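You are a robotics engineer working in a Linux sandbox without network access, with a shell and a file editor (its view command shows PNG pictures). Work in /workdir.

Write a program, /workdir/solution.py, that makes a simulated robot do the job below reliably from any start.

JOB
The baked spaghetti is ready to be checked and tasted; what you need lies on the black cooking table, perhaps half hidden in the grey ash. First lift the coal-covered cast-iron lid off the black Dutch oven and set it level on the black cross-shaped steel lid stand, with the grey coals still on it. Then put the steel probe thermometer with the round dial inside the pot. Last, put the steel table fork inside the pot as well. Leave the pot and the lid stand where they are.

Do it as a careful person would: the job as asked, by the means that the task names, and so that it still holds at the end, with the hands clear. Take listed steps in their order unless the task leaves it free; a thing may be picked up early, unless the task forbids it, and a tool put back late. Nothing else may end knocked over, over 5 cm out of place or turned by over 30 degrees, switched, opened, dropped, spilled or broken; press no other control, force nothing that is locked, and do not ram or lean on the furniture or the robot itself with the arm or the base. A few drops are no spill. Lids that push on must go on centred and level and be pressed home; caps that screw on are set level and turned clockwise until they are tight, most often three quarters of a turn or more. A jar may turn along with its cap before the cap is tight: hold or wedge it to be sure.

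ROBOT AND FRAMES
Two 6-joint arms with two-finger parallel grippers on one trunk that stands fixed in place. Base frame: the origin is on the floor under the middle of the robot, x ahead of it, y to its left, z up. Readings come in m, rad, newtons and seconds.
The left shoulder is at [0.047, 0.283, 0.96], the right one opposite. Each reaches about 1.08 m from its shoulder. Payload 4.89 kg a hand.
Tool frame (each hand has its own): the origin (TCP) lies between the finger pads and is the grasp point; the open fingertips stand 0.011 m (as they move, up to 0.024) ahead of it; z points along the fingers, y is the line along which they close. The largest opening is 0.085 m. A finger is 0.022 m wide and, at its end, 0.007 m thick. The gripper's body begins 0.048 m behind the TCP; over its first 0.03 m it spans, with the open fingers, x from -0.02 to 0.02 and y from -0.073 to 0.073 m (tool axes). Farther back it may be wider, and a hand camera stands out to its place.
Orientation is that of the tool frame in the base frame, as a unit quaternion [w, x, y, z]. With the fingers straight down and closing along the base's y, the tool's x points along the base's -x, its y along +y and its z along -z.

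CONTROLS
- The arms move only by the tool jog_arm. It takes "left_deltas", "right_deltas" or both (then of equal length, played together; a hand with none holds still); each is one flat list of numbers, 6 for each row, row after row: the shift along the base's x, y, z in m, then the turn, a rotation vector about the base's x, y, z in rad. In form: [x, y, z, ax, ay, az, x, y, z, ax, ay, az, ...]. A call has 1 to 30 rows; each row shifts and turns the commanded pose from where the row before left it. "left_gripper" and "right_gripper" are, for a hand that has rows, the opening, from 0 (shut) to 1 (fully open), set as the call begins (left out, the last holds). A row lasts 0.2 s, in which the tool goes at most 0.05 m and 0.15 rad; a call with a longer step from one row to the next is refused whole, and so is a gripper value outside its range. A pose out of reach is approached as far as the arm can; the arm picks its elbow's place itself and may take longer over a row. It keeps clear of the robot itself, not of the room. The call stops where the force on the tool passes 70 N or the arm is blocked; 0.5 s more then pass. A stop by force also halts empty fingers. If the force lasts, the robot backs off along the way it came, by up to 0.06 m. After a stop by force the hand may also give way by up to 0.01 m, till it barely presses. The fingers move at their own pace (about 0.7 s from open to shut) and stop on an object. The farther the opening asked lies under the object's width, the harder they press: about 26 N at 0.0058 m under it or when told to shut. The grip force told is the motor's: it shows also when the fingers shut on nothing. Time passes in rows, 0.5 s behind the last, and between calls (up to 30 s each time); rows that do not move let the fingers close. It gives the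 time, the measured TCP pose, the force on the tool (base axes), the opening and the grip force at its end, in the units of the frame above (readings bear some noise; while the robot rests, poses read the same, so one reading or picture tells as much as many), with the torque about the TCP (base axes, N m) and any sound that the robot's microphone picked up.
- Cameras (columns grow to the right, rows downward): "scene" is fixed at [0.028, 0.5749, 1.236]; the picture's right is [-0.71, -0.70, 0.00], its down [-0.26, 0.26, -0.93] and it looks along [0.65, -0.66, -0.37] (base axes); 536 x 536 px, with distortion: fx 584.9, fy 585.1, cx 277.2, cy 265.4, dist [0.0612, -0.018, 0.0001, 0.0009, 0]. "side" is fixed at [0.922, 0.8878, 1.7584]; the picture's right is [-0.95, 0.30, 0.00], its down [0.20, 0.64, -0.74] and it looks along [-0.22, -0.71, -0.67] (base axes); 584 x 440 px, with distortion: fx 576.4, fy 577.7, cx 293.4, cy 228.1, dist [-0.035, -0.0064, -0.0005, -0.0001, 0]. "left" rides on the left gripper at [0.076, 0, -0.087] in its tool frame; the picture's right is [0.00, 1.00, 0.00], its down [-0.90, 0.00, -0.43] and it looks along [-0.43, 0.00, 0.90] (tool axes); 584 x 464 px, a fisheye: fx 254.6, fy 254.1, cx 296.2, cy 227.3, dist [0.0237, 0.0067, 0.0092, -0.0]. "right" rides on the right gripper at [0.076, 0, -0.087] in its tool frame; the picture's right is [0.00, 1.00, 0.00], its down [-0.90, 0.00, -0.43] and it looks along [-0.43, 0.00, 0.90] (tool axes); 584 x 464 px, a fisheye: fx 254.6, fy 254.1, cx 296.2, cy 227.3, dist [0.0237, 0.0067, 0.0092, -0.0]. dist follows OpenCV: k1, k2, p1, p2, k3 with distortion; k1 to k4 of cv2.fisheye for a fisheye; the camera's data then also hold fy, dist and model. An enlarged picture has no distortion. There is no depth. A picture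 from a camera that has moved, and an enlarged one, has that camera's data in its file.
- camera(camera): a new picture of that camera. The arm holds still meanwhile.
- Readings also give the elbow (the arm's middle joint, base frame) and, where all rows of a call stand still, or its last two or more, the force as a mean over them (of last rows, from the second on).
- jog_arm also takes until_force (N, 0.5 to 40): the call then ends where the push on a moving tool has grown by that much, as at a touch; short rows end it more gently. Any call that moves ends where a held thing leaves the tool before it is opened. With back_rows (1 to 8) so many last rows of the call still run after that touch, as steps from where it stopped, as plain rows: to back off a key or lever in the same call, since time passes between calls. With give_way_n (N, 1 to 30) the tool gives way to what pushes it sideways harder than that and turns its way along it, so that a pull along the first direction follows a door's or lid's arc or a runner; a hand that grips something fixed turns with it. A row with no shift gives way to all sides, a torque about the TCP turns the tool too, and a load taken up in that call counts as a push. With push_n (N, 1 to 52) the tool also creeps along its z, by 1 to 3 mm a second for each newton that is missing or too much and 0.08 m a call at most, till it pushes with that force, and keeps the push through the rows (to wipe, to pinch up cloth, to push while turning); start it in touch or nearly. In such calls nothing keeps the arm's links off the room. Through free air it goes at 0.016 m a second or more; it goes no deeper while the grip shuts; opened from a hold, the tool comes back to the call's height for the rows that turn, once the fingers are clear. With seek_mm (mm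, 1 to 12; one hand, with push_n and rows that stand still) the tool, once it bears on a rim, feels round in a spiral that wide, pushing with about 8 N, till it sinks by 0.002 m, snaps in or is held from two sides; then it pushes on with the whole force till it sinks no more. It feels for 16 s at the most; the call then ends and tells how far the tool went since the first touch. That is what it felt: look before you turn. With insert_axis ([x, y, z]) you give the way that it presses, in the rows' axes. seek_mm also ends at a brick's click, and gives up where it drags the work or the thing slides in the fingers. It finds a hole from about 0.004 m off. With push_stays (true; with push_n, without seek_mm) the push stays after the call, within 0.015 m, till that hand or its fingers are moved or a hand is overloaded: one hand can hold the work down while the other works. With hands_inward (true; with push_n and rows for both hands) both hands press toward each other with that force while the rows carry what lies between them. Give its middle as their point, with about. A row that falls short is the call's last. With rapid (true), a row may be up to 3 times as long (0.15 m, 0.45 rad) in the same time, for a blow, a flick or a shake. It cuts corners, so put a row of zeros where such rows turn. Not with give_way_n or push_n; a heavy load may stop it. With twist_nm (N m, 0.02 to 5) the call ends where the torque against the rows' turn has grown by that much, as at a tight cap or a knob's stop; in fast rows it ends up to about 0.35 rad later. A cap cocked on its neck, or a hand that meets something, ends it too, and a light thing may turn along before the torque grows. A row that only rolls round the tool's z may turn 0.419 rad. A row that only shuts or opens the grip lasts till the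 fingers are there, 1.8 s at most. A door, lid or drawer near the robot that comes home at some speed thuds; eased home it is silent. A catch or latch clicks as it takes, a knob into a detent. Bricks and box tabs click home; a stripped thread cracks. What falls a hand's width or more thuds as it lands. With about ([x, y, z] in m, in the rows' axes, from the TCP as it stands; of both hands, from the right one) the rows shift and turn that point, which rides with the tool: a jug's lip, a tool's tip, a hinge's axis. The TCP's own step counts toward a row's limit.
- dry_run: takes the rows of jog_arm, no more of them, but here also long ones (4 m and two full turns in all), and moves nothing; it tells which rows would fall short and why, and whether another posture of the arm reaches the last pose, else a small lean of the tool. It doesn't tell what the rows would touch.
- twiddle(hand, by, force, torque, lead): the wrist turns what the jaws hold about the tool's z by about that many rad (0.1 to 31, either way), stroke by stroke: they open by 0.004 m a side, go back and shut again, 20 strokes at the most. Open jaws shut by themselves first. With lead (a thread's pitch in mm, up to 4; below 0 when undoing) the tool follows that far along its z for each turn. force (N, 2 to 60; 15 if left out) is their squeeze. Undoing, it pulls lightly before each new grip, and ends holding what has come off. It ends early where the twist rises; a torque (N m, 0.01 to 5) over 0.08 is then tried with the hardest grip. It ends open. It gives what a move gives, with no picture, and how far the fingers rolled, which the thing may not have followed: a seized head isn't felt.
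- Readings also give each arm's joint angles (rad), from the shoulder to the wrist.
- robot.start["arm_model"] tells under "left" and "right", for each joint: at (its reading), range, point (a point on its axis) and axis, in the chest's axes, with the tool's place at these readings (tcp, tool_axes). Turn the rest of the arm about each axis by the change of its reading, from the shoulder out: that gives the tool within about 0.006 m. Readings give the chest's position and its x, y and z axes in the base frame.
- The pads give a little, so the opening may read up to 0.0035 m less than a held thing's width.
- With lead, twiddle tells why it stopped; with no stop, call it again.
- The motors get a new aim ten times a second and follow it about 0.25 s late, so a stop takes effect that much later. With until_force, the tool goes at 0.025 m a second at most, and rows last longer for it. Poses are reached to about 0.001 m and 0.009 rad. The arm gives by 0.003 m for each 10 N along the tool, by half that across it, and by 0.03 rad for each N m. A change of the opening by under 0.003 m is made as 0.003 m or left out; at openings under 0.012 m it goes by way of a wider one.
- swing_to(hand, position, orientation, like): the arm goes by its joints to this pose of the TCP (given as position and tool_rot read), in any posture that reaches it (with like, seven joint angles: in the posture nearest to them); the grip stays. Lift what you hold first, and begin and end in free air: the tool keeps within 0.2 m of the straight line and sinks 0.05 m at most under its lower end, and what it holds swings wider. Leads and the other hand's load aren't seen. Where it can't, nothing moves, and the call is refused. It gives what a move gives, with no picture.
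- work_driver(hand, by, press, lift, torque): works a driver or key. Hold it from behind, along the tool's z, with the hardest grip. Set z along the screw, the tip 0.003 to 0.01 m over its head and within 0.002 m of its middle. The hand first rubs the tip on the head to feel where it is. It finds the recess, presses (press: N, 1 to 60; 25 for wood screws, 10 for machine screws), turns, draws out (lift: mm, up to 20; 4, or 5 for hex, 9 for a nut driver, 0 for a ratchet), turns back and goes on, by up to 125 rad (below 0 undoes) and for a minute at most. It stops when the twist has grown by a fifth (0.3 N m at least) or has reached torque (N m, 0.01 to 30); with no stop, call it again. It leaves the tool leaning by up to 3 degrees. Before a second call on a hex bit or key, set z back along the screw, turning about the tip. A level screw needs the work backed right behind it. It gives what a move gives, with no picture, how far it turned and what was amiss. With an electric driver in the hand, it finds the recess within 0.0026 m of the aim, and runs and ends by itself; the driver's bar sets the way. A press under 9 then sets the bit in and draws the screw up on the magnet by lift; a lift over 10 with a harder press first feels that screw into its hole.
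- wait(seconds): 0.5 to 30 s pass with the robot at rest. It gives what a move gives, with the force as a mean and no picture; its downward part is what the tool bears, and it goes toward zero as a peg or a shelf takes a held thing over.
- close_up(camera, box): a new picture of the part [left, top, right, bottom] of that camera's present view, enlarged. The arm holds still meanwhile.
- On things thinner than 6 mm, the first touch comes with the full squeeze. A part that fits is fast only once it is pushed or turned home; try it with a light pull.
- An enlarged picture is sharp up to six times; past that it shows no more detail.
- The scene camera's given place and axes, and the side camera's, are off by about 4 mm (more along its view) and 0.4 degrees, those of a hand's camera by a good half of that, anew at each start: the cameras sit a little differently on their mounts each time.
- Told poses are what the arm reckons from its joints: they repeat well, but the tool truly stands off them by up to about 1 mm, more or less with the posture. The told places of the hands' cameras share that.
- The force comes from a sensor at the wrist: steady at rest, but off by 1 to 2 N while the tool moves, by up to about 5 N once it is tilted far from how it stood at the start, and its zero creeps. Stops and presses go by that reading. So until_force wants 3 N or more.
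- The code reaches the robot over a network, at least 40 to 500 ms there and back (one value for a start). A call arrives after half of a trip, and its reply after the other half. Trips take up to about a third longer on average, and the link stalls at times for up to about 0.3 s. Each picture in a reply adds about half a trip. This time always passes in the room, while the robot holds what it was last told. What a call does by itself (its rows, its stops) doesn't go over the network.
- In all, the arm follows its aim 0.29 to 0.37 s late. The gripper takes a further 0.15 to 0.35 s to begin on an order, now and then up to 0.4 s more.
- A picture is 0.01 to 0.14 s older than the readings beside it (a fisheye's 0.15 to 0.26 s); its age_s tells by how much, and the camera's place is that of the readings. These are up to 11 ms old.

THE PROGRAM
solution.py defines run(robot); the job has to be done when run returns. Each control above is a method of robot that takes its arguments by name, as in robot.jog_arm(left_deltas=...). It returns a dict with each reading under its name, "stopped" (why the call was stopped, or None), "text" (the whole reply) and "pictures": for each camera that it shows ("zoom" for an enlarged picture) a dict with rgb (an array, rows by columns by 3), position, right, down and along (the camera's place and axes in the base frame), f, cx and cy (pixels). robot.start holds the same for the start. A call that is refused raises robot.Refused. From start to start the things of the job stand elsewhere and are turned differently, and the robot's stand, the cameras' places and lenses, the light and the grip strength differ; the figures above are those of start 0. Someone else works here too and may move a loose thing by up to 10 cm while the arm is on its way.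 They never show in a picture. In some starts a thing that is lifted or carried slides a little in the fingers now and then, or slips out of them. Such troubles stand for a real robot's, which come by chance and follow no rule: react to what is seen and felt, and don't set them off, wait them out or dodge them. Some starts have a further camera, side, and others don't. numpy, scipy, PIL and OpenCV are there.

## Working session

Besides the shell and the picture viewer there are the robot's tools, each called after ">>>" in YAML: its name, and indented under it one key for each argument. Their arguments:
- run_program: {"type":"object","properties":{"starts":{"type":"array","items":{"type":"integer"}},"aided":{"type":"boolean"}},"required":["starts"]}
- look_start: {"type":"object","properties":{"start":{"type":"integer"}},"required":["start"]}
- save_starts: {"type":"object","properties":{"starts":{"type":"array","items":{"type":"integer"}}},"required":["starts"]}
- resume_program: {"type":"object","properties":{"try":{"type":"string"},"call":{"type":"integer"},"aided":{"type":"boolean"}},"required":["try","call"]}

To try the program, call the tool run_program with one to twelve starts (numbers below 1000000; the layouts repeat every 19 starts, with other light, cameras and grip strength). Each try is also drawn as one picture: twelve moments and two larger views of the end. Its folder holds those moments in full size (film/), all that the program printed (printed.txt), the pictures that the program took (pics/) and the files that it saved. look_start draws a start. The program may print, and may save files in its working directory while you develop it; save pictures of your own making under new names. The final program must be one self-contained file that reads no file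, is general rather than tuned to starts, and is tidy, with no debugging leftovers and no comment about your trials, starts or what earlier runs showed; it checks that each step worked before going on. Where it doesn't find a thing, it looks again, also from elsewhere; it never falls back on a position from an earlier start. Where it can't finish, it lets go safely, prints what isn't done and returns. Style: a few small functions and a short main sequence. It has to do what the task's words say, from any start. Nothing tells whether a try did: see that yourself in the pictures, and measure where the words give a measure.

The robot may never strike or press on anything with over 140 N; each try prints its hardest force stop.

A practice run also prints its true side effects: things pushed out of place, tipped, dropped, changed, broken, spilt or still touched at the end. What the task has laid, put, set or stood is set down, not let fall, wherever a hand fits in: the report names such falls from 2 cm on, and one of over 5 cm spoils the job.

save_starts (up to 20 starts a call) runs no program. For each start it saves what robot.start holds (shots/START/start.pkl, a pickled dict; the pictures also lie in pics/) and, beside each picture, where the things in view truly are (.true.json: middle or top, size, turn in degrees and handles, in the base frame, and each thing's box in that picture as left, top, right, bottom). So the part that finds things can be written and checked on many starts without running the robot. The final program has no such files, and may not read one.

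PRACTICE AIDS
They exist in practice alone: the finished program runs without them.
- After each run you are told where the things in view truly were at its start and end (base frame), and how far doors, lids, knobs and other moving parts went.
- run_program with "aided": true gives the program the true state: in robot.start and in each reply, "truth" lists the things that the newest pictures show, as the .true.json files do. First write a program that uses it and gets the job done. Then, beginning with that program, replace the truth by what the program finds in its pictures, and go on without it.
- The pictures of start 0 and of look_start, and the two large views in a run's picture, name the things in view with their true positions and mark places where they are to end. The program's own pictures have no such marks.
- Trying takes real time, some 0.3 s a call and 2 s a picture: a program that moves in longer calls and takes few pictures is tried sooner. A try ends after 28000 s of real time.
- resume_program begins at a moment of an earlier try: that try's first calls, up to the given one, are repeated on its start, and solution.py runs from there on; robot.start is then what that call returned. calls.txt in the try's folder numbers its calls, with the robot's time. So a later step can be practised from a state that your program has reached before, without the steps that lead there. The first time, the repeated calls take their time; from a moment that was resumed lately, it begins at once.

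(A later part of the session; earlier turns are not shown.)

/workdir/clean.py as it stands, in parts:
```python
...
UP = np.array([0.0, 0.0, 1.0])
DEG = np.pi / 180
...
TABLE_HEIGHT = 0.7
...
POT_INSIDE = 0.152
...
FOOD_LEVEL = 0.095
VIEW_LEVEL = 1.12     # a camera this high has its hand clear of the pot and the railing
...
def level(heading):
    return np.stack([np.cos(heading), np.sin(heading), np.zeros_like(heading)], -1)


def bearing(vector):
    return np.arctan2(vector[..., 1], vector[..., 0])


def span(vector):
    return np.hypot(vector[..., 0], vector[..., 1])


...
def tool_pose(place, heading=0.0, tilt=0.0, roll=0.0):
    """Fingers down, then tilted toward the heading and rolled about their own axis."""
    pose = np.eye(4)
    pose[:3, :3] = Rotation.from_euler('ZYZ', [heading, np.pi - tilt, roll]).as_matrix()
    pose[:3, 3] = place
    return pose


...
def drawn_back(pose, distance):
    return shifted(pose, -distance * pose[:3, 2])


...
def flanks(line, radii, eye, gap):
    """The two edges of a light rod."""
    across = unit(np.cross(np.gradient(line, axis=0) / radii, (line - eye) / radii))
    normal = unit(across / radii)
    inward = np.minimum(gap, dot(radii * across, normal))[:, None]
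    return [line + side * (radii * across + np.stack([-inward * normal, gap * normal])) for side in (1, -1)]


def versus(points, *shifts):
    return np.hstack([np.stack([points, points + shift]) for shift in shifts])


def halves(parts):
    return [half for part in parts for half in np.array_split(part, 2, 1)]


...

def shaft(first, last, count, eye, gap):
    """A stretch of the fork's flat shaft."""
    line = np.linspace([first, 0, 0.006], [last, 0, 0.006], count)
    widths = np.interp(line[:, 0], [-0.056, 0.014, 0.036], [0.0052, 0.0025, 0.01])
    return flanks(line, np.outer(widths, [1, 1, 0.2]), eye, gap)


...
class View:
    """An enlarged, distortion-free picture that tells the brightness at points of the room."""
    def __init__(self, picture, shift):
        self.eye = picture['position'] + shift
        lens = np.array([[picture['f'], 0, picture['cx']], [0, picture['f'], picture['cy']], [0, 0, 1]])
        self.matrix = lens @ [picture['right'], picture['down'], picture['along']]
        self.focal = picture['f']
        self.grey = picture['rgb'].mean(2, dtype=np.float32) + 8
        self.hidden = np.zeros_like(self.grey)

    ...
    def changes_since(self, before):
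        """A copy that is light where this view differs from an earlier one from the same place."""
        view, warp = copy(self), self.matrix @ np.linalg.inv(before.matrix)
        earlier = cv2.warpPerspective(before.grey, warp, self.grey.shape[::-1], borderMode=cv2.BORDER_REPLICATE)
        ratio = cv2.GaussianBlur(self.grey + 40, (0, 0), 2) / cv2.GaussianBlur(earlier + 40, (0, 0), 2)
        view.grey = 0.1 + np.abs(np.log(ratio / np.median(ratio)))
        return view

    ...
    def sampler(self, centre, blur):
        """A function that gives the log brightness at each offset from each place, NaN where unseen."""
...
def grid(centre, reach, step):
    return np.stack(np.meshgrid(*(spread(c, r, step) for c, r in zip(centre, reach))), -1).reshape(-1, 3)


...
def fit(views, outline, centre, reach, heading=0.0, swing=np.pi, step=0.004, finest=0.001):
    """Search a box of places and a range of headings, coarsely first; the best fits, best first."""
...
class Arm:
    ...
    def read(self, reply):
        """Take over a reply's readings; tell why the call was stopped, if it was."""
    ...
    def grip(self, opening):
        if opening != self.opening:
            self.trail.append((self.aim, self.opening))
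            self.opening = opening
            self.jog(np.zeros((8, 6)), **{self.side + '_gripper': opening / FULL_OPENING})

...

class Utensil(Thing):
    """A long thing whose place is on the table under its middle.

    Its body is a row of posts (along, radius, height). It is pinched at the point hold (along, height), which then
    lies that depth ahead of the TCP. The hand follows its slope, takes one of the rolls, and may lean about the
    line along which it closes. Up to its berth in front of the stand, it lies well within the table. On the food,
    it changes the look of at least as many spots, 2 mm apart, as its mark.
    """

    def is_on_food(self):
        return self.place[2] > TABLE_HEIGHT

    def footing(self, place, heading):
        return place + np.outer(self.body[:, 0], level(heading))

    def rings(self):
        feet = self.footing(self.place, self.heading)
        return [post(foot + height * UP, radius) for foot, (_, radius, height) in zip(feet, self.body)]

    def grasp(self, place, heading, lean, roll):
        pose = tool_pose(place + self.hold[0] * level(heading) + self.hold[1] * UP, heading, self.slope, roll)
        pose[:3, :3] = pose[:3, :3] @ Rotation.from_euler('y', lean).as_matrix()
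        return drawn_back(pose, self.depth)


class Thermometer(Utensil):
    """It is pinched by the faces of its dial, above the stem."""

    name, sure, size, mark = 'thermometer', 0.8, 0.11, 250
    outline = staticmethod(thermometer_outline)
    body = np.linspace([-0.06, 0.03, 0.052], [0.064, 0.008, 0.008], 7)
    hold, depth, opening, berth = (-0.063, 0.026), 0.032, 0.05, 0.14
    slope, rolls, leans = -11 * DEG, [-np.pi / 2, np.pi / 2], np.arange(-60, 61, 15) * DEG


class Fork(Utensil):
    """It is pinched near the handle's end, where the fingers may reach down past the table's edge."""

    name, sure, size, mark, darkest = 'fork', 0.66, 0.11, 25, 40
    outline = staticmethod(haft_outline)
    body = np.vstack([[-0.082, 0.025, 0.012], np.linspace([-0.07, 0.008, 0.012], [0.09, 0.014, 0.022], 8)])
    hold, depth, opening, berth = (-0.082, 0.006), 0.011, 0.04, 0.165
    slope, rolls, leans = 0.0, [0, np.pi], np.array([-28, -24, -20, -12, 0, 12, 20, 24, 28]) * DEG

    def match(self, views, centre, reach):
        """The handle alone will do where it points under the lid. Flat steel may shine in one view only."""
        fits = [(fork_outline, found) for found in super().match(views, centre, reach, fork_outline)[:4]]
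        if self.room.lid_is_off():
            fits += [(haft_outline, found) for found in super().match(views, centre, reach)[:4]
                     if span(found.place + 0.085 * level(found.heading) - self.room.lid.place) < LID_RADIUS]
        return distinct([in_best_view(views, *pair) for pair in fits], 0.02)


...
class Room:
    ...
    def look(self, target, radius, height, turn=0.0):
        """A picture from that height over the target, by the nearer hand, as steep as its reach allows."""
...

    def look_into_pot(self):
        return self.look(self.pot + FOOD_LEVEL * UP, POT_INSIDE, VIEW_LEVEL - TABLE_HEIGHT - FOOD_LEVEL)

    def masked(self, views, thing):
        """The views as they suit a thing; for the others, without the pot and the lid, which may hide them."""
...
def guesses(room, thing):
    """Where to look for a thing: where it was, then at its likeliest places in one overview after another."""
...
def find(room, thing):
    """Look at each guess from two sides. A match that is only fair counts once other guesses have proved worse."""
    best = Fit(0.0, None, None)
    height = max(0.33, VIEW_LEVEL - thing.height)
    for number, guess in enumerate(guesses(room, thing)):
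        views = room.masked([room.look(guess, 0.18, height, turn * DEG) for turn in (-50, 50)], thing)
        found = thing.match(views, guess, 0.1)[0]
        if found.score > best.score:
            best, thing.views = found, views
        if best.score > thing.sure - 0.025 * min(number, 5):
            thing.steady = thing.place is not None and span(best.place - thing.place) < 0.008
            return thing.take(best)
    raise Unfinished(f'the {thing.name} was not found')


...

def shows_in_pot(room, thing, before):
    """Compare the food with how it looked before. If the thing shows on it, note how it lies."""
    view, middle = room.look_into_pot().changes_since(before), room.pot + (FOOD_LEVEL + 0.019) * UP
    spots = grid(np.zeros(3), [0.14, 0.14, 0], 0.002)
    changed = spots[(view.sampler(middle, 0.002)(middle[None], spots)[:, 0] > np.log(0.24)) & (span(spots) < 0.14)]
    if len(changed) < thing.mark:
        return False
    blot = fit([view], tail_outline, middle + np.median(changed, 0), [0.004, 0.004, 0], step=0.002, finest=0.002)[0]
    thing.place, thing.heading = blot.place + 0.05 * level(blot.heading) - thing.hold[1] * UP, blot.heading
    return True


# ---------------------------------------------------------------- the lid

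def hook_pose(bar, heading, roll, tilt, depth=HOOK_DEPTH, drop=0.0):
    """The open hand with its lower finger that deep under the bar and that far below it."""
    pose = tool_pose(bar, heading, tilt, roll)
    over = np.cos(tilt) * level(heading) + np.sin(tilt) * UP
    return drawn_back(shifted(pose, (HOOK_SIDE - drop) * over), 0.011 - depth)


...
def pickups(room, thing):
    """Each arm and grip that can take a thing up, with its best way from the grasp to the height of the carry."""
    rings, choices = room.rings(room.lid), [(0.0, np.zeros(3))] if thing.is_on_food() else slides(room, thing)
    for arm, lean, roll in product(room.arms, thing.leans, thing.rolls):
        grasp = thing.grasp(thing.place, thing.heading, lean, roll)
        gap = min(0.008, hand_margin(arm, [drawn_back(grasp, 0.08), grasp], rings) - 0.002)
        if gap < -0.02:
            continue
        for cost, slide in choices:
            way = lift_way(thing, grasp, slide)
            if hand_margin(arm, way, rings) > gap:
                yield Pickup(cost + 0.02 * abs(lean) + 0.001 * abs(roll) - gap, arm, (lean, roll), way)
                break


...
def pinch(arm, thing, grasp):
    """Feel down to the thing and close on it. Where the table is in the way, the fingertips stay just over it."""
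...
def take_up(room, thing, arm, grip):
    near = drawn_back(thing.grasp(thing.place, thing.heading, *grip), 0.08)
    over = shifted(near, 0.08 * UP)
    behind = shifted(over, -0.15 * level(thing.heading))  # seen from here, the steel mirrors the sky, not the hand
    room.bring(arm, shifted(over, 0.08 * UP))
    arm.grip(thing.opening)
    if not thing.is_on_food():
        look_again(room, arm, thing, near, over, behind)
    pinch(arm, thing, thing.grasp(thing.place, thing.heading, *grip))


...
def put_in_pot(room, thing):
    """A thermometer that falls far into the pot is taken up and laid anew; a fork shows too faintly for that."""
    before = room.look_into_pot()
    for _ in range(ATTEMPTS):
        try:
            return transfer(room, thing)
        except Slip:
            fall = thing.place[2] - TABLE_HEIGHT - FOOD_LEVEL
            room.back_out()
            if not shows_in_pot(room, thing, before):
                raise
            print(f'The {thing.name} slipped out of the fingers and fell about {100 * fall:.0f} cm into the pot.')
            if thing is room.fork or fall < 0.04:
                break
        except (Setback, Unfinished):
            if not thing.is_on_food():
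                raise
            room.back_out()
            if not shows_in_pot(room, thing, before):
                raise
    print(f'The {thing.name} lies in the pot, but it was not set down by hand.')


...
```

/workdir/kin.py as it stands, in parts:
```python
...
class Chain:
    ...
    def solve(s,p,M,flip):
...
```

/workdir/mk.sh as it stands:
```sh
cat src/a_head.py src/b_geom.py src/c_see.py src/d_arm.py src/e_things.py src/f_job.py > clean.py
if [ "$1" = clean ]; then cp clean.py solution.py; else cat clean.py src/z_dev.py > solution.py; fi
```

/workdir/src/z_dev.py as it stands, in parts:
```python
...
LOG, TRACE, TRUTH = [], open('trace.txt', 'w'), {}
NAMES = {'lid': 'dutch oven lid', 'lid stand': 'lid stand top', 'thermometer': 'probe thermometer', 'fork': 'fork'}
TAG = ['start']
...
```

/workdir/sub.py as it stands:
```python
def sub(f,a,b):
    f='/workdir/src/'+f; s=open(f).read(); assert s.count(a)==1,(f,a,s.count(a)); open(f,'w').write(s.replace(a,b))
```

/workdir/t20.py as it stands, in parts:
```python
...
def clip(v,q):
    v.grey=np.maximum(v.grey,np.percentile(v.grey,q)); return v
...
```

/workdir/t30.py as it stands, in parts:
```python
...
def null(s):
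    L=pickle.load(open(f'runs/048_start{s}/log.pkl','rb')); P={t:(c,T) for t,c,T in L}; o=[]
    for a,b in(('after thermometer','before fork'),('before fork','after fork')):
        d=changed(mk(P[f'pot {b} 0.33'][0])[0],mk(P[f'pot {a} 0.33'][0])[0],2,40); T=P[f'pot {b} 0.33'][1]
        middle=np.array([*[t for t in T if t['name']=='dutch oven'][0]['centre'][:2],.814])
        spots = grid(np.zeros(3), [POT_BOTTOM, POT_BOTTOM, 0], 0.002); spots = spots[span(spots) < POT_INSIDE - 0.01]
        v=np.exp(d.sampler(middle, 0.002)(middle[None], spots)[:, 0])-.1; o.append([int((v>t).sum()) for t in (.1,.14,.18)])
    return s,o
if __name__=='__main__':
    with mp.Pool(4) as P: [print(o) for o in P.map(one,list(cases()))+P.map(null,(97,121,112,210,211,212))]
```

```bash
cd /workdir && cat runs/056_start252/pics/119_zoom.json | head -c 600; echo; cat > t9.py <<'E'
import json, glob, pickle, sys
from clean import *
from PIL import Image
np.set_printoptions(precision=3, suppress=True)
def load(p):
    j=json.load(open(p+'.json')); j['rgb']=np.array(Image.open(p+'.png').convert('RGB'))
    for k in ('position','right','down','along'): j[k]=np.array(j[k])
    return View(j,np.zeros(3))
def mast_outline(eye, gap):
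    stem = np.linspace(0.015 * UP, 0.125 * UP, 12)
    return [np.hstack(flanks(stem, 0.0016, eye, 0.006)), *halves(flanks(stem, 0.0016, eye, 0.006)), versus(stem[-1:], 0.015 * UP, 0.03 * UP)]
cases=[('252', load('runs/056_start252/pics/095_zoom'), load('runs/056_start252/pics/119_zoom'), np.array([.747,-.275,.7]), None)]
for d in sorted(glob.glob('runs/05[0-4]_*')):
    try: L=pickle.load(open(d+'/log.pkl','rb'))
    except Exception: continue
    vs=[]
    for tag,c,truth in L:
        pot=[t for t in truth if t['name']=='dutch oven']; th=[t for t in truth if t['name']=='probe thermometer']
        if not pot: continue
        pot=np.array([*pot[0]['centre'][:2],.7]); c=dict(c); c['rgb']=cv2.imdecode(c['rgb'],1); v=View(c,c['shift'])
        s=v.matrix@(pot+.095*UP-v.eye); s=s[:2]/s[2]
        if abs(v.eye[2]-1.12)<.01 and np.abs(s/np.array(v.grey.shape[::-1])-.5).max()<.06 and not tag.startswith('near') and span(v.eye-pot)>.1:
            if vs and np.linalg.norm(v.eye-vs[-1].eye)<.004 and th[0]['centre'][2]>.78: cases.append((d[5:], vs[0], v, pot, th[0]))
            vs=vs+[v] if vs and np.linalg.norm(v.eye-vs[-1].eye)<.004 else [v]
for n,b,a,pot,t in cases:
    v=a.changes_since(b)
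    f=fit([v],mast_outline,pot+FOOD_LEVEL*UP,[.14,.14,0],swing=0,step=.002,finest=.002)[0]
    print(n,'%.2f'%f.score,f.place, t and (t['centre'],t['yaw'],t.get('tilt')), 'view dir %.0f'%(bearing(f.place-v.eye)/DEG))
E
python3 t9.py
```

```text
{"position": [0.5928, -0.3067, 1.1197], "right": [-0.2077, 0.9782, 0.0012], "down": [0.7107, 0.15, 0.6872], "along": [0.6721, 0.1435, -0.7265], "f": 586.1, "cx": 295.6, "cy": 524.2, "age_s": 0.23}
252 0.63 [ 0.751 -0.149  0.795] None view dir 45
```

```bash
cd /workdir && cat > t9b.py <<'E'
exec(open('t9.py').read().split("for d in sorted")[0])
n,b,a,pot,_=cases[0]
print(a.grey.shape)
s=a.grey.shape[0]/500
for px,z in (((403,333),.80),((418,345),.81),((494,468),.92),((494,468),.90)):
    r=np.linalg.solve(a.matrix,[px[0]*s,px[1]*s,1]); print(px,z,a.eye+r*(z-a.eye[2])/r[2])
v=a.changes_since(b); cv2.imwrite('ch.png',np.clip(v.grey*400,0,255))
L=pickle.load(open('runs/054_start224/log.pkl','rb'))
for tag,c,truth in L: print(tag,c['position'],[t['centre'] for t in truth if t['name'] in('probe thermometer','dutch oven')])
E
python3 t9b.py
```

```text
(584, 584)
(403, 333) 0.8 [ 0.754 -0.162  0.8  ]
(418, 345) 0.81 [ 0.756 -0.152  0.81 ]
(494, 468) 0.92 [ 0.764 -0.13   0.92 ]
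(494, 468) 0.9 [ 0.781 -0.112  0.9  ]
start [0.345 0.499 1.307] [[0.52, -0.121, 0.714], [0.663, -0.399, 0.777]]
start [ 0.345 -0.5    1.306] [[0.52, -0.121, 0.714], [0.663, -0.399, 0.777]]
find lid [0.566 0.293 1.29 ] [[0.52, -0.121, 0.714], [0.663, -0.399, 0.777]]
find lid [ 0.565 -0.294  1.289] [[0.52, -0.121, 0.714], [0.663, -0.399, 0.777]]
find lid [ 0.56  -0.279  1.2  ] [[0.52, -0.121, 0.714], [0.663, -0.399, 0.777]]
find lid [ 0.57  -0.524  1.2  ] [[0.52, -0.121, 0.714], [0.663, -0.399, 0.777]]
find thermometer [ 0.329 -0.059  1.119] [[0.52, -0.121, 0.714], [0.663, -0.399, 0.777]]
find thermometer [ 0.499 -0.322  1.119] [[0.52, -0.121, 0.714], [0.663, -0.399, 0.777]]
find fork [0.522 0.355 1.121] [[0.52, -0.121, 0.714], [0.663, -0.399, 0.777]]
find fork [0.377 0.078 1.121] [[0.52, -0.121, 0.714], [0.663, -0.399, 0.777]]
find lid stand [0.669 0.311 1.121] [[0.52, -0.121, 0.714], [0.663, -0.399, 0.777]]
find lid stand [0.537 0.027 1.121] [[0.52, -0.121, 0.714], [0.663, -0.399, 0.777]]
near lid [ 0.756 -0.469  1.018] [[0.52, -0.121, 0.714], [0.663, -0.399, 0.777]]
find lid [0.667 0.269 1.121] [[0.52, -0.121, 0.714], [0.663, -0.399, 0.777]]
find lid [0.561 0.044 1.12 ] [[0.52, -0.121, 0.714], [0.663, -0.399, 0.777]]
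find lid [ 0.506 -0.406  1.12 ] [[0.52, -0.121, 0.714], [0.663, -0.399, 0.777]]
near thermometer [ 0.447 -0.095  0.92 ] [[0.52, -0.121, 0.714], [0.663, -0.399, 0.777]]
carry [ 0.506 -0.406  1.119] [[0.67, -0.445, 0.798], [0.663, -0.399, 0.777]]
carry [ 0.506 -0.406  1.119] [[0.654, -0.472, 0.863], [0.663, -0.399, 0.777]]
near fork [0.405 0.155 0.883] [[0.654, -0.472, 0.863], [0.663, -0.399, 0.777]][ WARN:0@0.243] global loadsave.cpp:1063 imwrite_ Unsupported depth image for selected encoder is fallbacked to CV_8U.
```

View /workdir/ch.png

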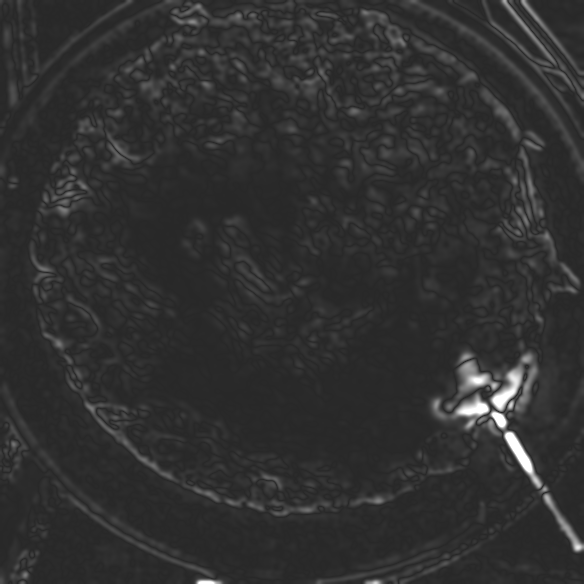

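```bash
cd /workdir && cat > pairs.py <<'E'
import json, glob, pickle, sys
from clean import *
from PIL import Image
np.set_printoptions(precision=3, suppress=True, linewidth=200)
def load(p):
    j=json.load(open(p+'.json')); j['rgb']=np.array(Image.open(p+'.png').convert('RGB'))
    for k in ('position','right','down','along'): j[k]=np.array(j[k])
    return View(j,np.zeros(3))
cases=[('056_252', load('runs/056_start252/pics/095_zoom'), load('runs/056_start252/pics/119_zoom'), np.array([.747,-.275,.7]), dict(centre=[.758,-.148,.86],yaw=0,tilt=90))]
for d in sorted(glob.glob('runs/04[0-9]_*')+glob.glob('runs/05*')+glob.glob('runs/06*')):
    try: L=pickle.load(open(d+'/log.pkl','rb'))
    except Exception: continue
    first=None
    for tag,c,truth in L:
        pot=[t for t in truth if t['name']=='dutch oven']; th=[t for t in truth if t['name']=='probe thermometer']
        if not pot or not th: continue
        pot=np.array([*pot[0]['centre'][:2],.7]); c=dict(c); c['rgb']=cv2.imdecode(c['rgb'],1); v=View(c,c['shift'])
        s=v.matrix@(pot+.095*UP-v.eye); s=s[:2]/s[2]
        if abs(v.eye[2]-1.12)<.01 and np.abs(s/np.array(v.grey.shape[::-1])-.5).max()<.15:
            if first is None and th[0]['centre'][2]<.75: first=v
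            elif first is not None and np.linalg.norm(v.eye-first.eye)<.004 and th[0]['centre'][2]>.78: cases.append((d[5:].replace('start',''), first, v, pot, th[0]))
if __name__=='__main__':
    print(len(cases),[c[0] for c in cases])
    W=np.zeros((300*((len(cases)+5)//6),1800),np.uint8)
    for i,(n,b,a,pot,t) in enumerate(cases):
        im=cv2.resize(np.uint8(np.clip(a.changes_since(b).grey*400,0,255)),(300,300),interpolation=cv2.INTER_AREA); cv2.putText(im,n,(4,14),0,.5,255)
        W[i//6*300:i//6*300+300,i%6*300:i%6*300+300]=im
    cv2.imwrite('ch.png',W)
E
python3 pairs.py
```

```text
52 ['056_252', '048_112', '048_112', '048_112', '048_121', '048_121', '048_121', '048_210', '048_210', '048_210', '048_211', '048_211', '048_211', '048_212', '048_212', '048_212', '048_97', '048_97', '048_97', '049_213', '049_213', '049_214', '049_214', '049_214', '049_214', '049_215', '049_215', '049_215', '049_215', '049_216', '049_216', '049_216', '049_216', '049_217', '049_217', '049_217', '049_220', '049_220', '049_220', '049_220', '054_221', '054_221', '054_222', '054_222', '054_223', '054_223', '054_224', '054_224', '054_225', '054_225', '054_226', '054_226']
```

View /workdir/ch.png

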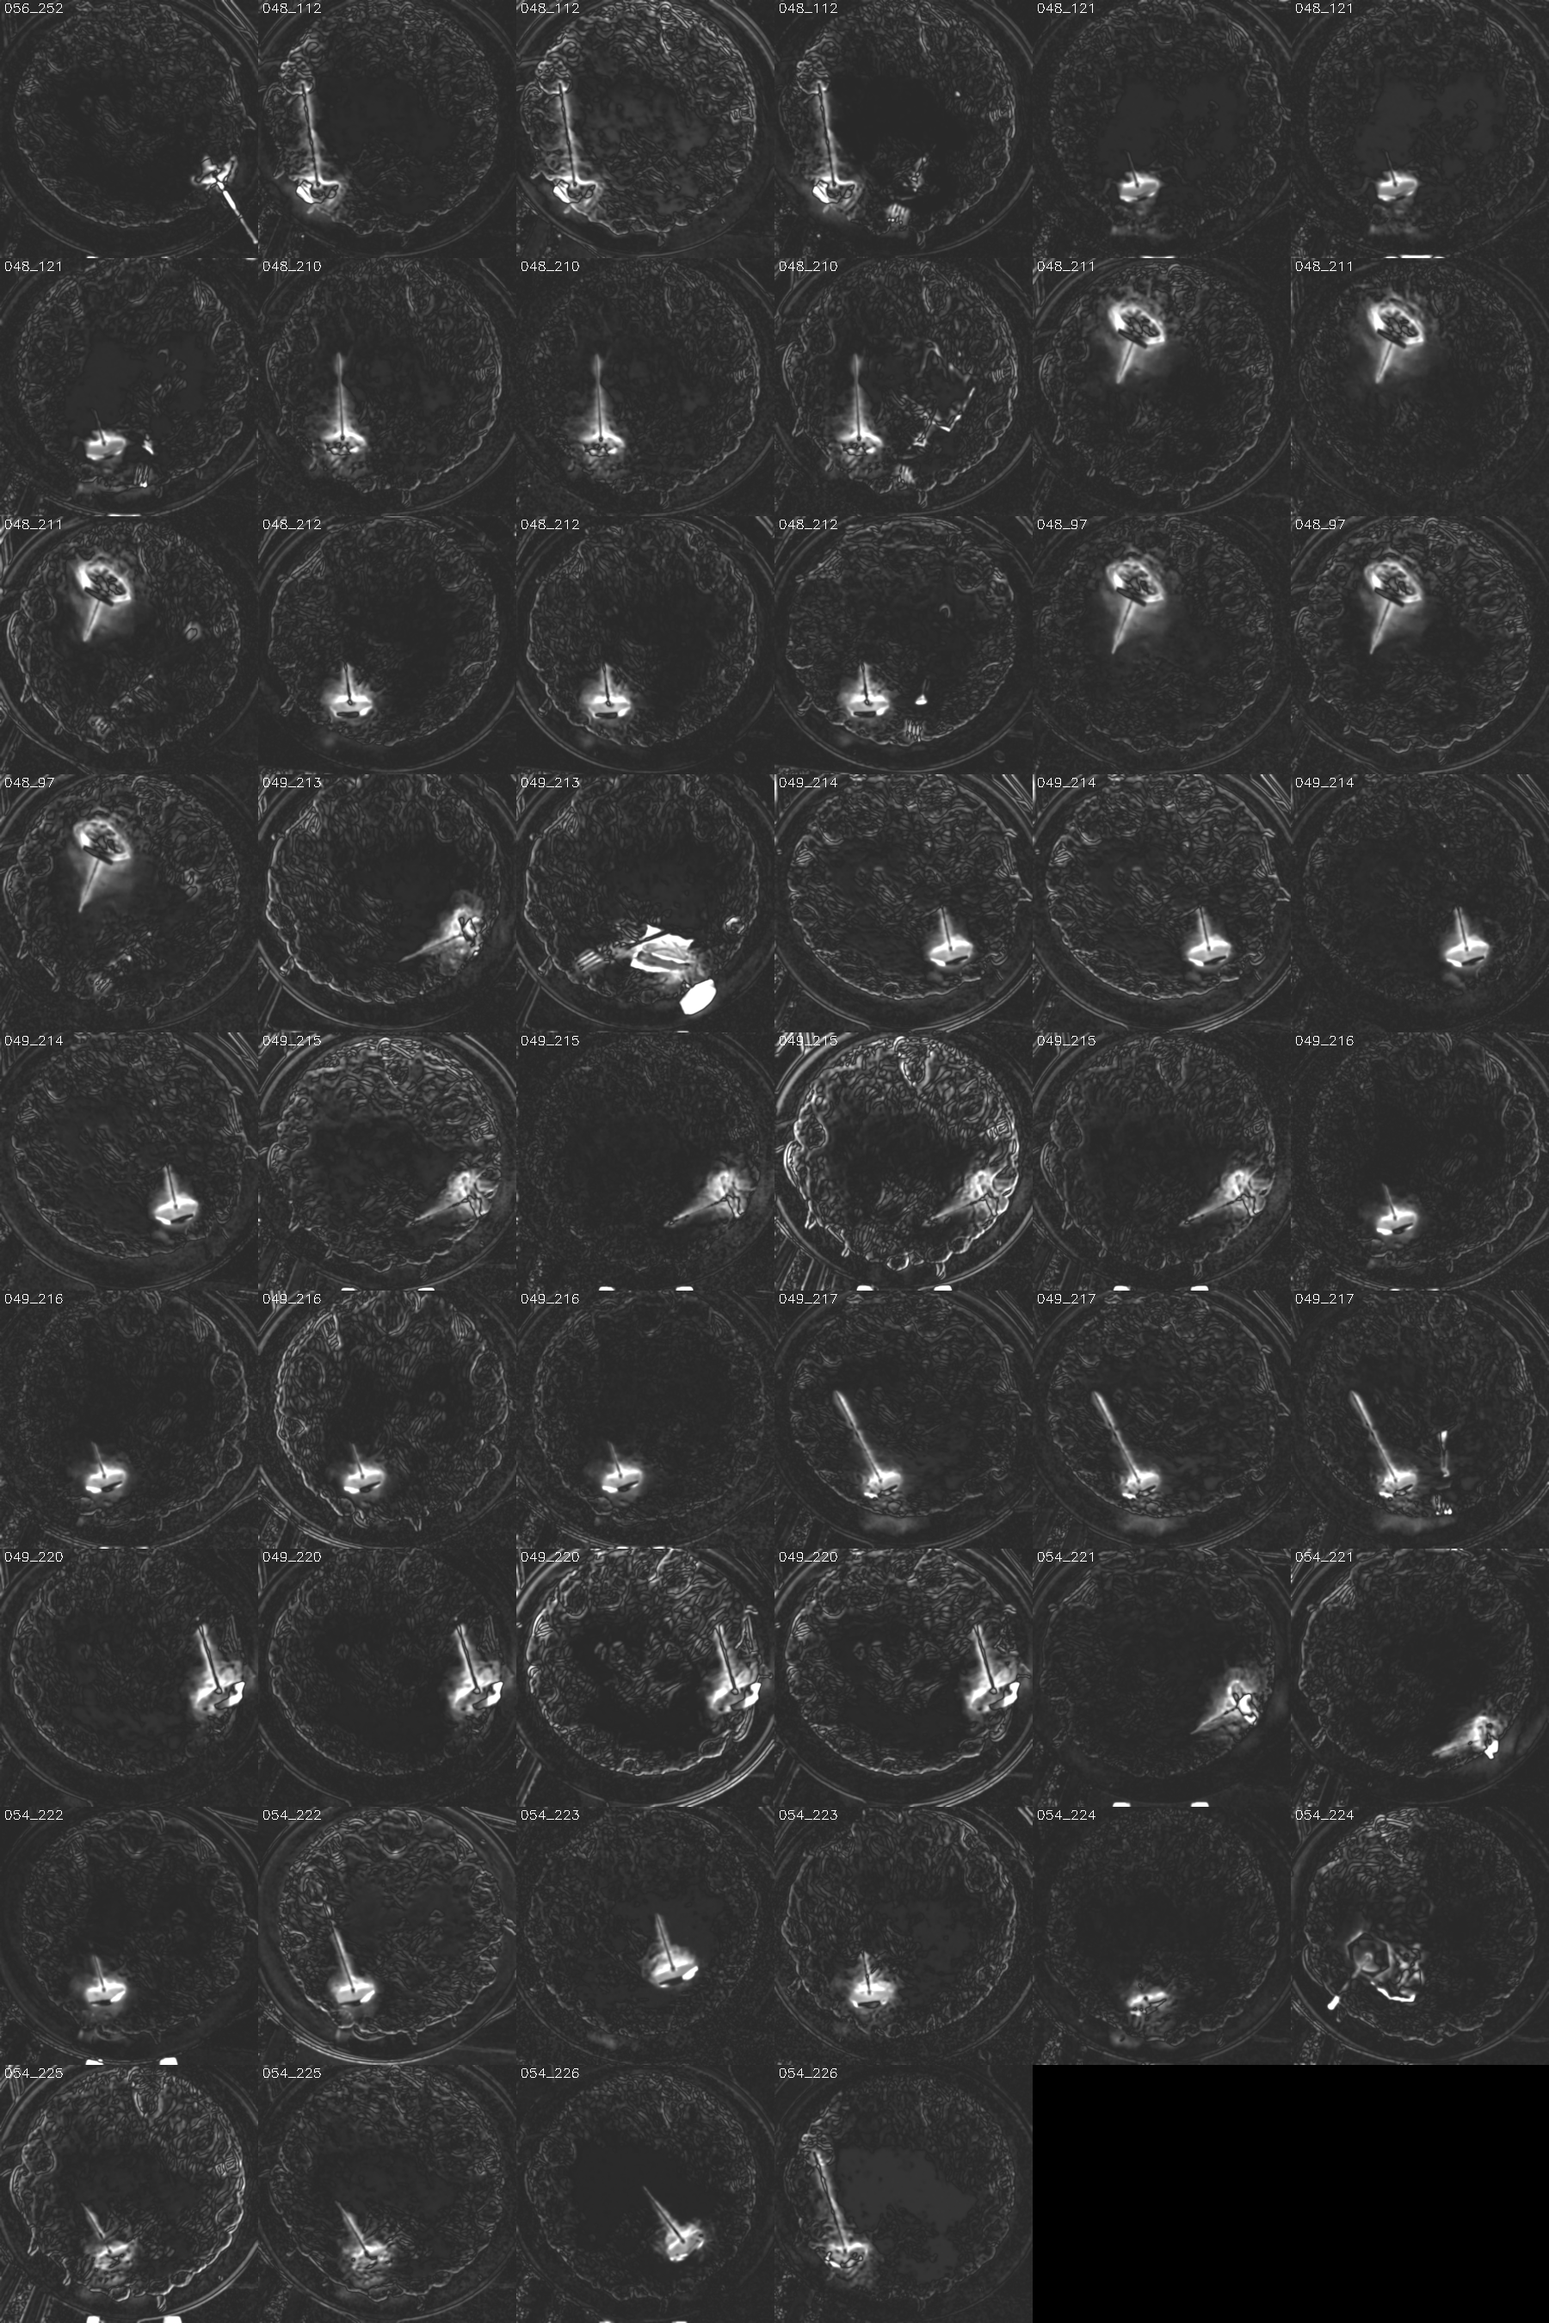

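```bash
cd /workdir && cat > t9.py <<'E'
from pairs import *
def mast_outline(eye, gap):
    stem = np.linspace(0.03 * UP, 0.115 * UP, 12)
    return [np.hstack(flanks(stem, 0.0016, eye, 0.007)), *halves(flanks(stem, 0.0016, eye, 0.007))]
for n,b,a,pot,t in cases:
    view, middle = a.changes_since(b), pot + (FOOD_LEVEL + 0.019) * UP
    spots = grid(np.zeros(3), [0.14, 0.14, 0], 0.002)
    changed = spots[(view.sampler(middle, 0.002)(middle[None], spots)[:, 0] > np.log(0.24)) & (span(spots) < 0.14)]
    blot = fit([view], tail_outline, middle + np.median(changed, 0), [0.004, 0.004, 0], step=0.002, finest=0.002)[0]
    m = fit([view], mast_outline, blot.place-0.019*UP, [0.03, 0.03, 0], swing=0, step=0.002, finest=0.002)[0]
    away=np.degrees(np.arccos(level(blot.heading)@level(bearing(blot.place-view.eye))))
    print(n,len(changed),'%.2f'%blot.score,blot.place[:2],'h %.0f true %.0f'%(blot.heading/DEG,t['yaw']),'away %.0f'%away,'mast %.2f'%m.score,m.place[:2],t['centre'])
E
python3 t9.py
```

```text
056_252 318 0.93 [ 0.753 -0.157] h 50 true 0 away 7 mast 0.91 [ 0.765 -0.133] [0.758, -0.148, 0.86]
048_112 915 0.78 [ 0.736 -0.413] h -181 true -173 away 163 mast 0.39 [ 0.706 -0.409] [0.69, -0.418, 0.81]
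048_112 1188 0.84 [ 0.734 -0.411] h -176 true -173 away 159 mast 0.37 [ 0.704 -0.409] [0.69, -0.418, 0.81]
048_112 1076 0.81 [ 0.74  -0.409] h -174 true -173 away 158 mast 0.39 [ 0.718 -0.379] [0.69, -0.418, 0.81]
048_121 488 0.60 [ 0.809 -0.384] h -160 true -160 away 157 mast 0.43 [ 0.783 -0.396] [0.753, -0.406, 0.8]
048_121 489 0.49 [ 0.809 -0.384] h -96 true -160 away 93 mast 0.39 [ 0.785 -0.396] [0.753, -0.406, 0.8]
048_121 603 0.70 [ 0.809 -0.378] h -92 true -160 away 90 mast 0.41 [ 0.791 -0.396] [0.753, -0.406, 0.8]
048_210 784 0.69 [ 0.694 -0.282] h -163 true -165 away 163 mast 0.31 [ 0.708 -0.266] [0.65, -0.298, 0.805]
048_210 771 0.68 [ 0.694 -0.284] h -167 true -165 away 167 mast 0.35 [ 0.688 -0.266] [0.65, -0.298, 0.805]
048_210 1087 0.81 [ 0.692 -0.272] h -55 true -165 away 58 mast 0.34 [ 0.69  -0.266] [0.65, -0.298, 0.805]
048_211 583 0.89 [ 0.754 -0.317] h -18 true -15 away 10 mast 0.83 [ 0.762 -0.321] [0.799, -0.33, 0.802]
048_211 580 0.89 [ 0.754 -0.317] h -18 true -15 away 10 mast 0.84 [ 0.76  -0.321] [0.799, -0.33, 0.802]
048_211 630 0.91 [ 0.758 -0.317] h -21 true -16 away 12 mast 0.87 [ 0.762 -0.321] [0.799, -0.331, 0.802]
048_212 832 0.64 [ 0.785 -0.349] h -170 true -167 away 165 mast 0.61 [ 0.757 -0.361] [0.736, -0.362, 0.803]
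048_212 860 0.69 [ 0.783 -0.351] h -172 true -167 away 167 mast 0.62 [ 0.759 -0.361] [0.736, -0.362, 0.803]
048_212 994 0.69 [ 0.783 -0.347] h -165 true -167 away 161 mast 0.54 [ 0.759 -0.361] [0.736, -0.362, 0.803]
048_97 619 0.86 [ 0.762 -0.315] h -18 true -15 away 9 mast 0.87 [ 0.768 -0.319] [0.803, -0.328, 0.805]
048_97 581 0.86 [ 0.762 -0.315] h -18 true -15 away 9 mast 0.87 [ 0.768 -0.319] [0.803, -0.328, 0.805]
048_97 664 0.87 [ 0.764 -0.317] h -16 true -15 away 5 mast 0.84 [ 0.764 -0.317] [0.803, -0.328, 0.805]
049_213 925 0.83 [ 0.889 -0.242] h -50 true -52 away 83 mast 0.49 [ 0.861 -0.252] [0.919, -0.271, 0.805]
049_213 2280 0.60 [ 0.929 -0.292] h 87 true -100 away 73 mast 0.27 [ 0.955 -0.32 ] [0.954, -0.276, 0.8]
049_214 829 0.78 [ 0.761 -0.211] h -151 true -151 away 179 mast 0.34 [ 0.735 -0.213] [0.712, -0.234, 0.806]
049_214 855 0.78 [ 0.761 -0.211] h -151 true -151 away 179 mast 0.34 [ 0.735 -0.213] [0.712, -0.234, 0.806]
049_214 733 0.79 [ 0.757 -0.213] h -151 true -151 away 179 mast 0.36 [ 0.735 -0.213] [0.712, -0.234, 0.806]
049_214 718 0.80 [ 0.759 -0.213] h -154 true -151 away 177 mast 0.36 [ 0.761 -0.229] [0.712, -0.234, 0.806]
049_215 985 0.78 [ 0.825 -0.279] h -44 true -53 away 76 mast 0.61 [ 0.801 -0.289] [0.859, -0.31, 0.808]
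049_215 852 0.81 [ 0.831 -0.277] h -53 true -53 away 85 mast 0.44 [ 0.801 -0.289] [0.859, -0.31, 0.808]
049_215 2135 0.79 [ 0.825 -0.281] h -41 true -53 away 73 mast 0.62 [ 0.801 -0.287] [0.859, -0.31, 0.808]
049_215 899 0.78 [ 0.829 -0.275] h -53 true -53 away 85 mast 0.53 [ 0.801 -0.289] [0.859, -0.31, 0.808]
049_216 610 0.82 [ 0.805 -0.382] h -156 true -160 away 152 mast 0.43 [ 0.791 -0.394] [0.753, -0.405, 0.8]
049_216 618 0.83 [ 0.808 -0.38 ] h -156 true -160 away 153 mast 0.43 [ 0.79  -0.394] [0.753, -0.405, 0.8]
049_216 858 0.68 [ 0.807 -0.388] h -167 true -160 away 162 mast 0.40 [ 0.829 -0.382] [0.753, -0.405, 0.8]
049_216 627 0.80 [ 0.805 -0.382] h -156 true -160 away 152 mast 0.41 [ 0.785 -0.394] [0.753, -0.405, 0.8]
049_217 854 0.90 [ 0.927 -0.48 ] h -163 true -160 away 150 mast 0.48 [ 0.897 -0.478] [0.885, -0.496, 0.806]
049_217 817 0.90 [ 0.929 -0.479] h -163 true -160 away 151 mast 0.47 [ 0.899 -0.477] [0.885, -0.496, 0.806]
049_217 938 0.92 [ 0.929 -0.477] h -158 true -160 away 147 mast 0.48 [ 0.899 -0.477] [0.884, -0.496, 0.806]
049_220 854 0.84 [ 0.711 -0.228] h -147 true -146 away 167 mast 0.44 [ 0.689 -0.232] [0.676, -0.246, 0.802]
049_220 834 0.84 [ 0.71  -0.228] h -147 true -146 away 167 mast 0.43 [ 0.684 -0.238] [0.676, -0.246, 0.802]
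049_220 1292 0.78 [ 0.725 -0.226] h -156 true -146 away 161 mast 0.45 [ 0.733 -0.224] [0.675, -0.246, 0.802]
049_220 1000 0.83 [ 0.713 -0.226] h -147 true -146 away 167 mast 0.43 [ 0.683 -0.238] [0.675, -0.246, 0.802]
054_221 754 0.83 [ 0.788 -0.275] h -39 true -45 away 73 mast 0.56 [ 0.768 -0.273] [0.83, -0.305, 0.804]
054_221 820 0.75 [ 0.841 -0.285] h -53 true -54 away 77 mast 0.39 [ 0.813 -0.295] [0.875, -0.317, 0.801]
054_222 681 0.82 [ 0.705 -0.337] h -154 true -158 away 155 mast 0.37 [ 0.689 -0.349] [0.656, -0.362, 0.801]
054_222 983 0.87 [ 0.703 -0.353] h -160 true -156 away 157 mast 0.41 [ 0.673 -0.333] [0.659, -0.374, 0.805]
054_223 721 0.86 [ 0.768 -0.221] h -149 true -146 away 173 mast 0.49 [ 0.752 -0.235] [0.73, -0.242, 0.804]
054_223 802 0.77 [ 0.828 -0.281] h -160 true -161 away 161 mast 0.37 [ 0.81  -0.295] [0.779, -0.302, 0.802]
054_224 405 0.71 [ 0.727 -0.425] h -18 true -153 away 13 mast 0.46 [ 0.707 -0.429] [0.67, -0.445, 0.798]
054_224 599 0.67 [ 0.685 -0.439] h -108 true -136 away 97 mast 0.58 [ 0.655 -0.419] [0.654, -0.472, 0.863]
054_225 1034 0.68 [ 0.838 -0.414] h -131 true -151 away 129 mast 0.41 [ 0.828 -0.438] [0.794, -0.456, 0.803]
054_225 721 0.89 [ 0.84  -0.433] h -156 true -151 away 148 mast 0.49 [ 0.81  -0.437] [0.795, -0.458, 0.804]
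054_226 708 0.83 [ 0.698 -0.271] h -133 true -133 away 157 mast 0.52 [ 0.668 -0.295] [0.666, -0.31, 0.807]
054_226 862 0.85 [ 0.728 -0.399] h -167 true -164 away 153 mast 0.52 [ 0.706 -0.395] [0.684, -0.414, 0.812]
```

```bash
cd /workdir && cat sub.py t2.py && cat > e1.py <<'E'
from sub import sub
sub('c_see.py', '''def shaft(first''', '''def mast_outline(eye, gap):
    """In a picture of changes, the stem that stands up from the dial."""
    sides = flanks(np.linspace(0.03 * UP, 0.115 * UP, 12), 0.0016, eye, 0.007)
    return [np.hstack(sides), *halves(sides)]


def shaft(first''')
sub('e_things.py', '''class Utensil(Thing):
    """A long thing whose place is on the table under its middle.

    Its body is a row of posts (along, radius, height). It is pinched at the point hold (along, height), which then
    lies that depth ahead of the TCP. The hand follows its slope, takes one of the rolls, and may lean about the
    line along which it closes. Up to its berth in front of the stand, it lies well within the table. On the food,
    it changes the look of at least as many spots, 2 mm apart, as its mark.
    """
''', '''# A thing is pinched at a point (along, height) that then lies that depth ahead of the TCP. The hand has that
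# slope, takes one of the rolls, and may lean about the line along which it closes.
Hold = namedtuple('Hold', 'along height depth opening slope rolls leans')


class Utensil(Thing):
    """A long thing whose place is on the table or the food under its middle.

    Its body is a row of posts (along, radius, height). Up to its berth in front of the stand, it lies well within
    the table. On the food, it changes the look of at least as many spots, 2 mm apart, as its mark.
    """

    upright = False
''')
sub('e_things.py', '''        pose = tool_pose(place + self.hold[0] * level(heading) + self.hold[1] * UP, heading, self.slope, roll)
        pose[:3, :3] = pose[:3, :3] @ Rotation.from_euler('y', lean).as_matrix()
        return drawn_back(pose, self.depth)


class Thermometer(Utensil):
    """It is pinched by the faces of its dial, above the stem."""
''', '''        """The hand's pose that goes with the thing lying at that place."""
        hold = self.hold
        pose = tool_pose(place + hold.along * level(heading) + hold.height * UP, heading, hold.slope, roll)
        pose[:3, :3] = pose[:3, :3] @ Rotation.from_euler('y', lean).as_matrix()
        return drawn_back(pose, hold.depth)

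    def grasp_here(self, lean, roll):
        if not self.upright:
            return self.grasp(self.place, self.heading, lean, roll)
        point = self.place + (self.hold.along - self.body[0, 0]) * UP
        return drawn_back(tool_pose(point, self.heading, self.hold.slope + np.pi / 2, roll), self.hold.depth)


class Thermometer(Utensil):
    """It is pinched by the faces of its dial, or by its stem if a fall has left it upright on the dial."""
''')
sub('e_things.py', '''    name, sure, size, mark = 'thermometer', 0.8, 0.11, 250
''', '''    name, sure, size, mark, berth = 'thermometer', 0.8, 0.11, 250, 0.14
''')
sub('e_things.py', '''    hold, depth, opening, berth = (-0.063, 0.026), 0.032, 0.05, 0.14
    slope, rolls, leans = -11 * DEG, [-np.pi / 2, np.pi / 2], np.arange(-60, 61, 15) * DEG
''', '''    by_dial = Hold(-0.063, 0.026, 0.032, 0.05, -11 * DEG, [-np.pi / 2, np.pi / 2], np.arange(-60, 61, 15) * DEG)
    by_stem = Hold(0.014, 0.026, 0.01, 0.06, -50 * DEG, [0], [0])

    @property
    def hold(self):
        return self.by_stem if self.upright else self.by_dial
''')
sub('e_things.py', '''    name, sure, size, mark, darkest = 'fork', 0.66, 0.11, 25, 40
''', '''    name, sure, size, mark, berth, darkest = 'fork', 0.66, 0.11, 25, 0.165, 40
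''')
sub('e_things.py', '''    hold, depth, opening, berth = (-0.082, 0.006), 0.011, 0.04, 0.165
    slope, rolls, leans = 0.0, [0, np.pi], np.array([-28, -24, -20, -12, 0, 12, 20, 24, 28]) * DEG
''', '''    hold = Hold(-0.082, 0.006, 0.011, 0.04, 0.0, [0, np.pi], np.array([-28, -24, -20, -12, 0, 12, 20, 24, 28]) * DEG)
''')
sub('e_things.py', '''    def look_into_pot(self):
        return self.look(self.pot + FOOD_LEVEL * UP, POT_INSIDE, VIEW_LEVEL - TABLE_HEIGHT - FOOD_LEVEL)
''', '''    def look_twice(self, target, radius):
        height = max(0.33, VIEW_LEVEL - target[2])
        return [self.look(target, radius, height, turn * DEG) for turn in (-50, 50)]

    def look_into_pot(self):
        return self.look_twice(self.pot + FOOD_LEVEL * UP, 0.18)
''')
sub('e_things.py', '''    height = max(0.33, VIEW_LEVEL - thing.height)
    for number, guess in enumerate(guesses(room, thing)):
        views = room.masked([room.look(guess, 0.18, height, turn * DEG) for turn in (-50, 50)], thing)
''', '''    for number, guess in enumerate(guesses(room, thing)):
        views = room.masked(room.look_twice(guess), thing)
''')
sub('e_things.py', '''    def look_twice(self, target, radius):
        height = max(0.33, VIEW_LEVEL - target[2])
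        return [self.look(target, radius, height, turn * DEG) for turn in (-50, 50)]

    def look_into_pot(self):
        return self.look_twice(self.pot + FOOD_LEVEL * UP, 0.18)
''', '''    def look_twice(self, target):
        return [self.look(target, 0.18, max(0.33, VIEW_LEVEL - target[2]), turn * DEG) for turn in (-50, 50)]

    def look_into_pot(self):
        return self.look_twice(self.pot + FOOD_LEVEL * UP)
''')
s=open('src/e_things.py').read()
i=s.index('def shows_in_pot')
s=s[:i]+'''def shows_in_pot(room, thing, before):
    """Compare the food with how it looked before. If the thing shows on it, note how it lies or stands."""
    views = [view.changes_since(earlier) for view, earlier in zip(room.look_into_pot(), before)]
    middle, spots = room.pot + (FOOD_LEVEL + 0.019) * UP, grid(np.zeros(3), [0.14, 0.14, 0], 0.002)
    spots = spots[span(spots) < 0.14]
    changed = [spots[view.sampler(middle, 0.002)(middle[None], spots)[:, 0] > np.log(0.24)] for view in views]
    thing.upright = False
    if max(map(len, changed)) < thing.mark:
        return False
    blot = middle + np.median(np.vstack(changed), 0)
    tail = fit(views, tail_outline, blot, [0.004, 0.004, 0], step=0.002, finest=0.002)[0]
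    mast = fit(views, mast_outline, blot - 0.019 * UP, [0.04, 0.04, 0], swing=0, step=0.002, finest=0.002)[0]
    if thing is room.thermometer and mast.score > tail.score:
        thing.upright, thing.place, thing.heading = True, mast.place, 0.0
    else:
        thing.place, thing.heading = tail.place + 0.05 * level(tail.heading) - 0.026 * UP, tail.heading
    return True


'''
open('src/e_things.py','w').write(s)
sub('f_job.py', '''product(room.arms, thing.leans, thing.rolls):
        grasp = thing.grasp(thing.place, thing.heading, lean, roll)''', '''product(room.arms, thing.hold.leans, thing.hold.rolls):
        grasp = thing.grasp_here(lean, roll)''')
sub('f_job.py', "drawn_back(thing.grasp(thing.place, thing.heading, *grip), 0.08)", "drawn_back(thing.grasp_here(*grip), 0.08)")
sub('f_job.py', "arm.grip(thing.opening)", "arm.grip(thing.hold.opening)")
sub('f_job.py', "pinch(arm, thing, thing.grasp(thing.place, thing.heading, *grip))", "pinch(arm, thing, thing.grasp_here(*grip))")
sub('f_job.py', '''"""A thermometer that falls far into the pot is taken up and laid anew; a fork shows too faintly for that."""''',
 '''"""A thermometer that falls far or lands upright is taken up and laid anew; a fork shows too faintly for that."""''')
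sub('f_job.py', "if thing is room.fork or fall < 0.04:", "if thing is room.fork or (fall < 0.04 and not thing.upright):")
sub('f_job.py', "print(f'The {thing.name} lies in the pot, but it was not set down by hand.')", "print(f'The {thing.name} {\"stands\" if thing.upright else \"lies\"} in the pot, but it was not set down by hand.')")
E
python3 e1.py && sh mk.sh && awk 'length>120' clean.py
```

```text
def sub(f,a,b):
    f='/workdir/src/'+f; s=open(f).read(); assert s.count(a)==1,(f,a,s.count(a)); open(f,'w').write(s.replace(a,b))
import os; os.environ['OMP_NUM_THREADS']=os.environ['OPENBLAS_NUM_THREADS']='1'
from dev import *
import clean
from clean import *
import time,sys
np.set_printoptions(precision=3, suppress=True, linewidth=220)
def setup(s):
    r=Fake(s); T=things(s); room=Room(r)
    room.lid.place=np.array(T['dutch oven lid']['handles'][0]); room.lid.heading=T['dutch oven lid']['yaw']*DEG; room.locate_pot()
    room.stand.place=np.array([*T['lid stand top']['top'][:2],.7]); room.stand.heading=(T['lid stand top']['yaw']+45)*DEG
    for th,n in((room.thermometer,'probe thermometer'),(room.fork,'fork')):
        th.place=np.array([*T[n]['centre'][:2],.7]); th.heading=T[n]['yaw']*DEG
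    return room
def spy(fn,*a):
    out={}
    def prof(frame,ev,arg):
        if ev=='return' and frame.f_code is fn.__code__: out['best']=frame.f_locals.get('best',frame.f_locals.get('least'))
    sys.setprofile(prof)
    try: r=fn(*a)
    except Unfinished: r=None
    finally: sys.setprofile(None)
    return r,out['best']
def one(s):
    room=setup(s); t=time.time(); goal=room.stand.place+[-.012,0,BAR_ON_STAND]
    c,b=spy(plan_lid,room,goal); o='%d lid %.3f %s %s '%(s,b,c[0].side[0],np.degrees(c[1:]).round())
    room.lid.place=goal; laid=[]
    for th in(room.thermometer,room.fork):
        (p,r),b=spy(plan_thing,room,th,taken_in_pot(room,th))
        so=(p.way[1]-p.way[0])[:,3]; down=th.grasp(r.place,r.heading,*p.grip)
        m0=hand_margin(p.arm,p.way,room.rings(room.lid)); mg=hand_margin(p.arm,[p.way[2],level_with(down,p.way[2]),down],room.rings(room.lid,*laid))
        sp=clearance(th.footing(r.place,r.heading),th.body[:,1],room.rings(*laid))
        o+='| %s %.3f m%.3f %.3f %s %s %s %s %d sp%.3f '%(th.name[:2],b,m0,mg,so[:2],p.arm.side[0],np.degrees(p.grip).round(),(r.place-room.pot)[:2].round(2),round(r.heading/DEG),sp)
        th.place,th.heading=r.place,r.heading; laid=[th]
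    return o+'%.0fs'%(time.time()-t)
if __name__=='__main__':
    import multiprocessing as mp
    with mp.Pool(4) as P:
        for o in P.map(one,range(19)): print(o)
```

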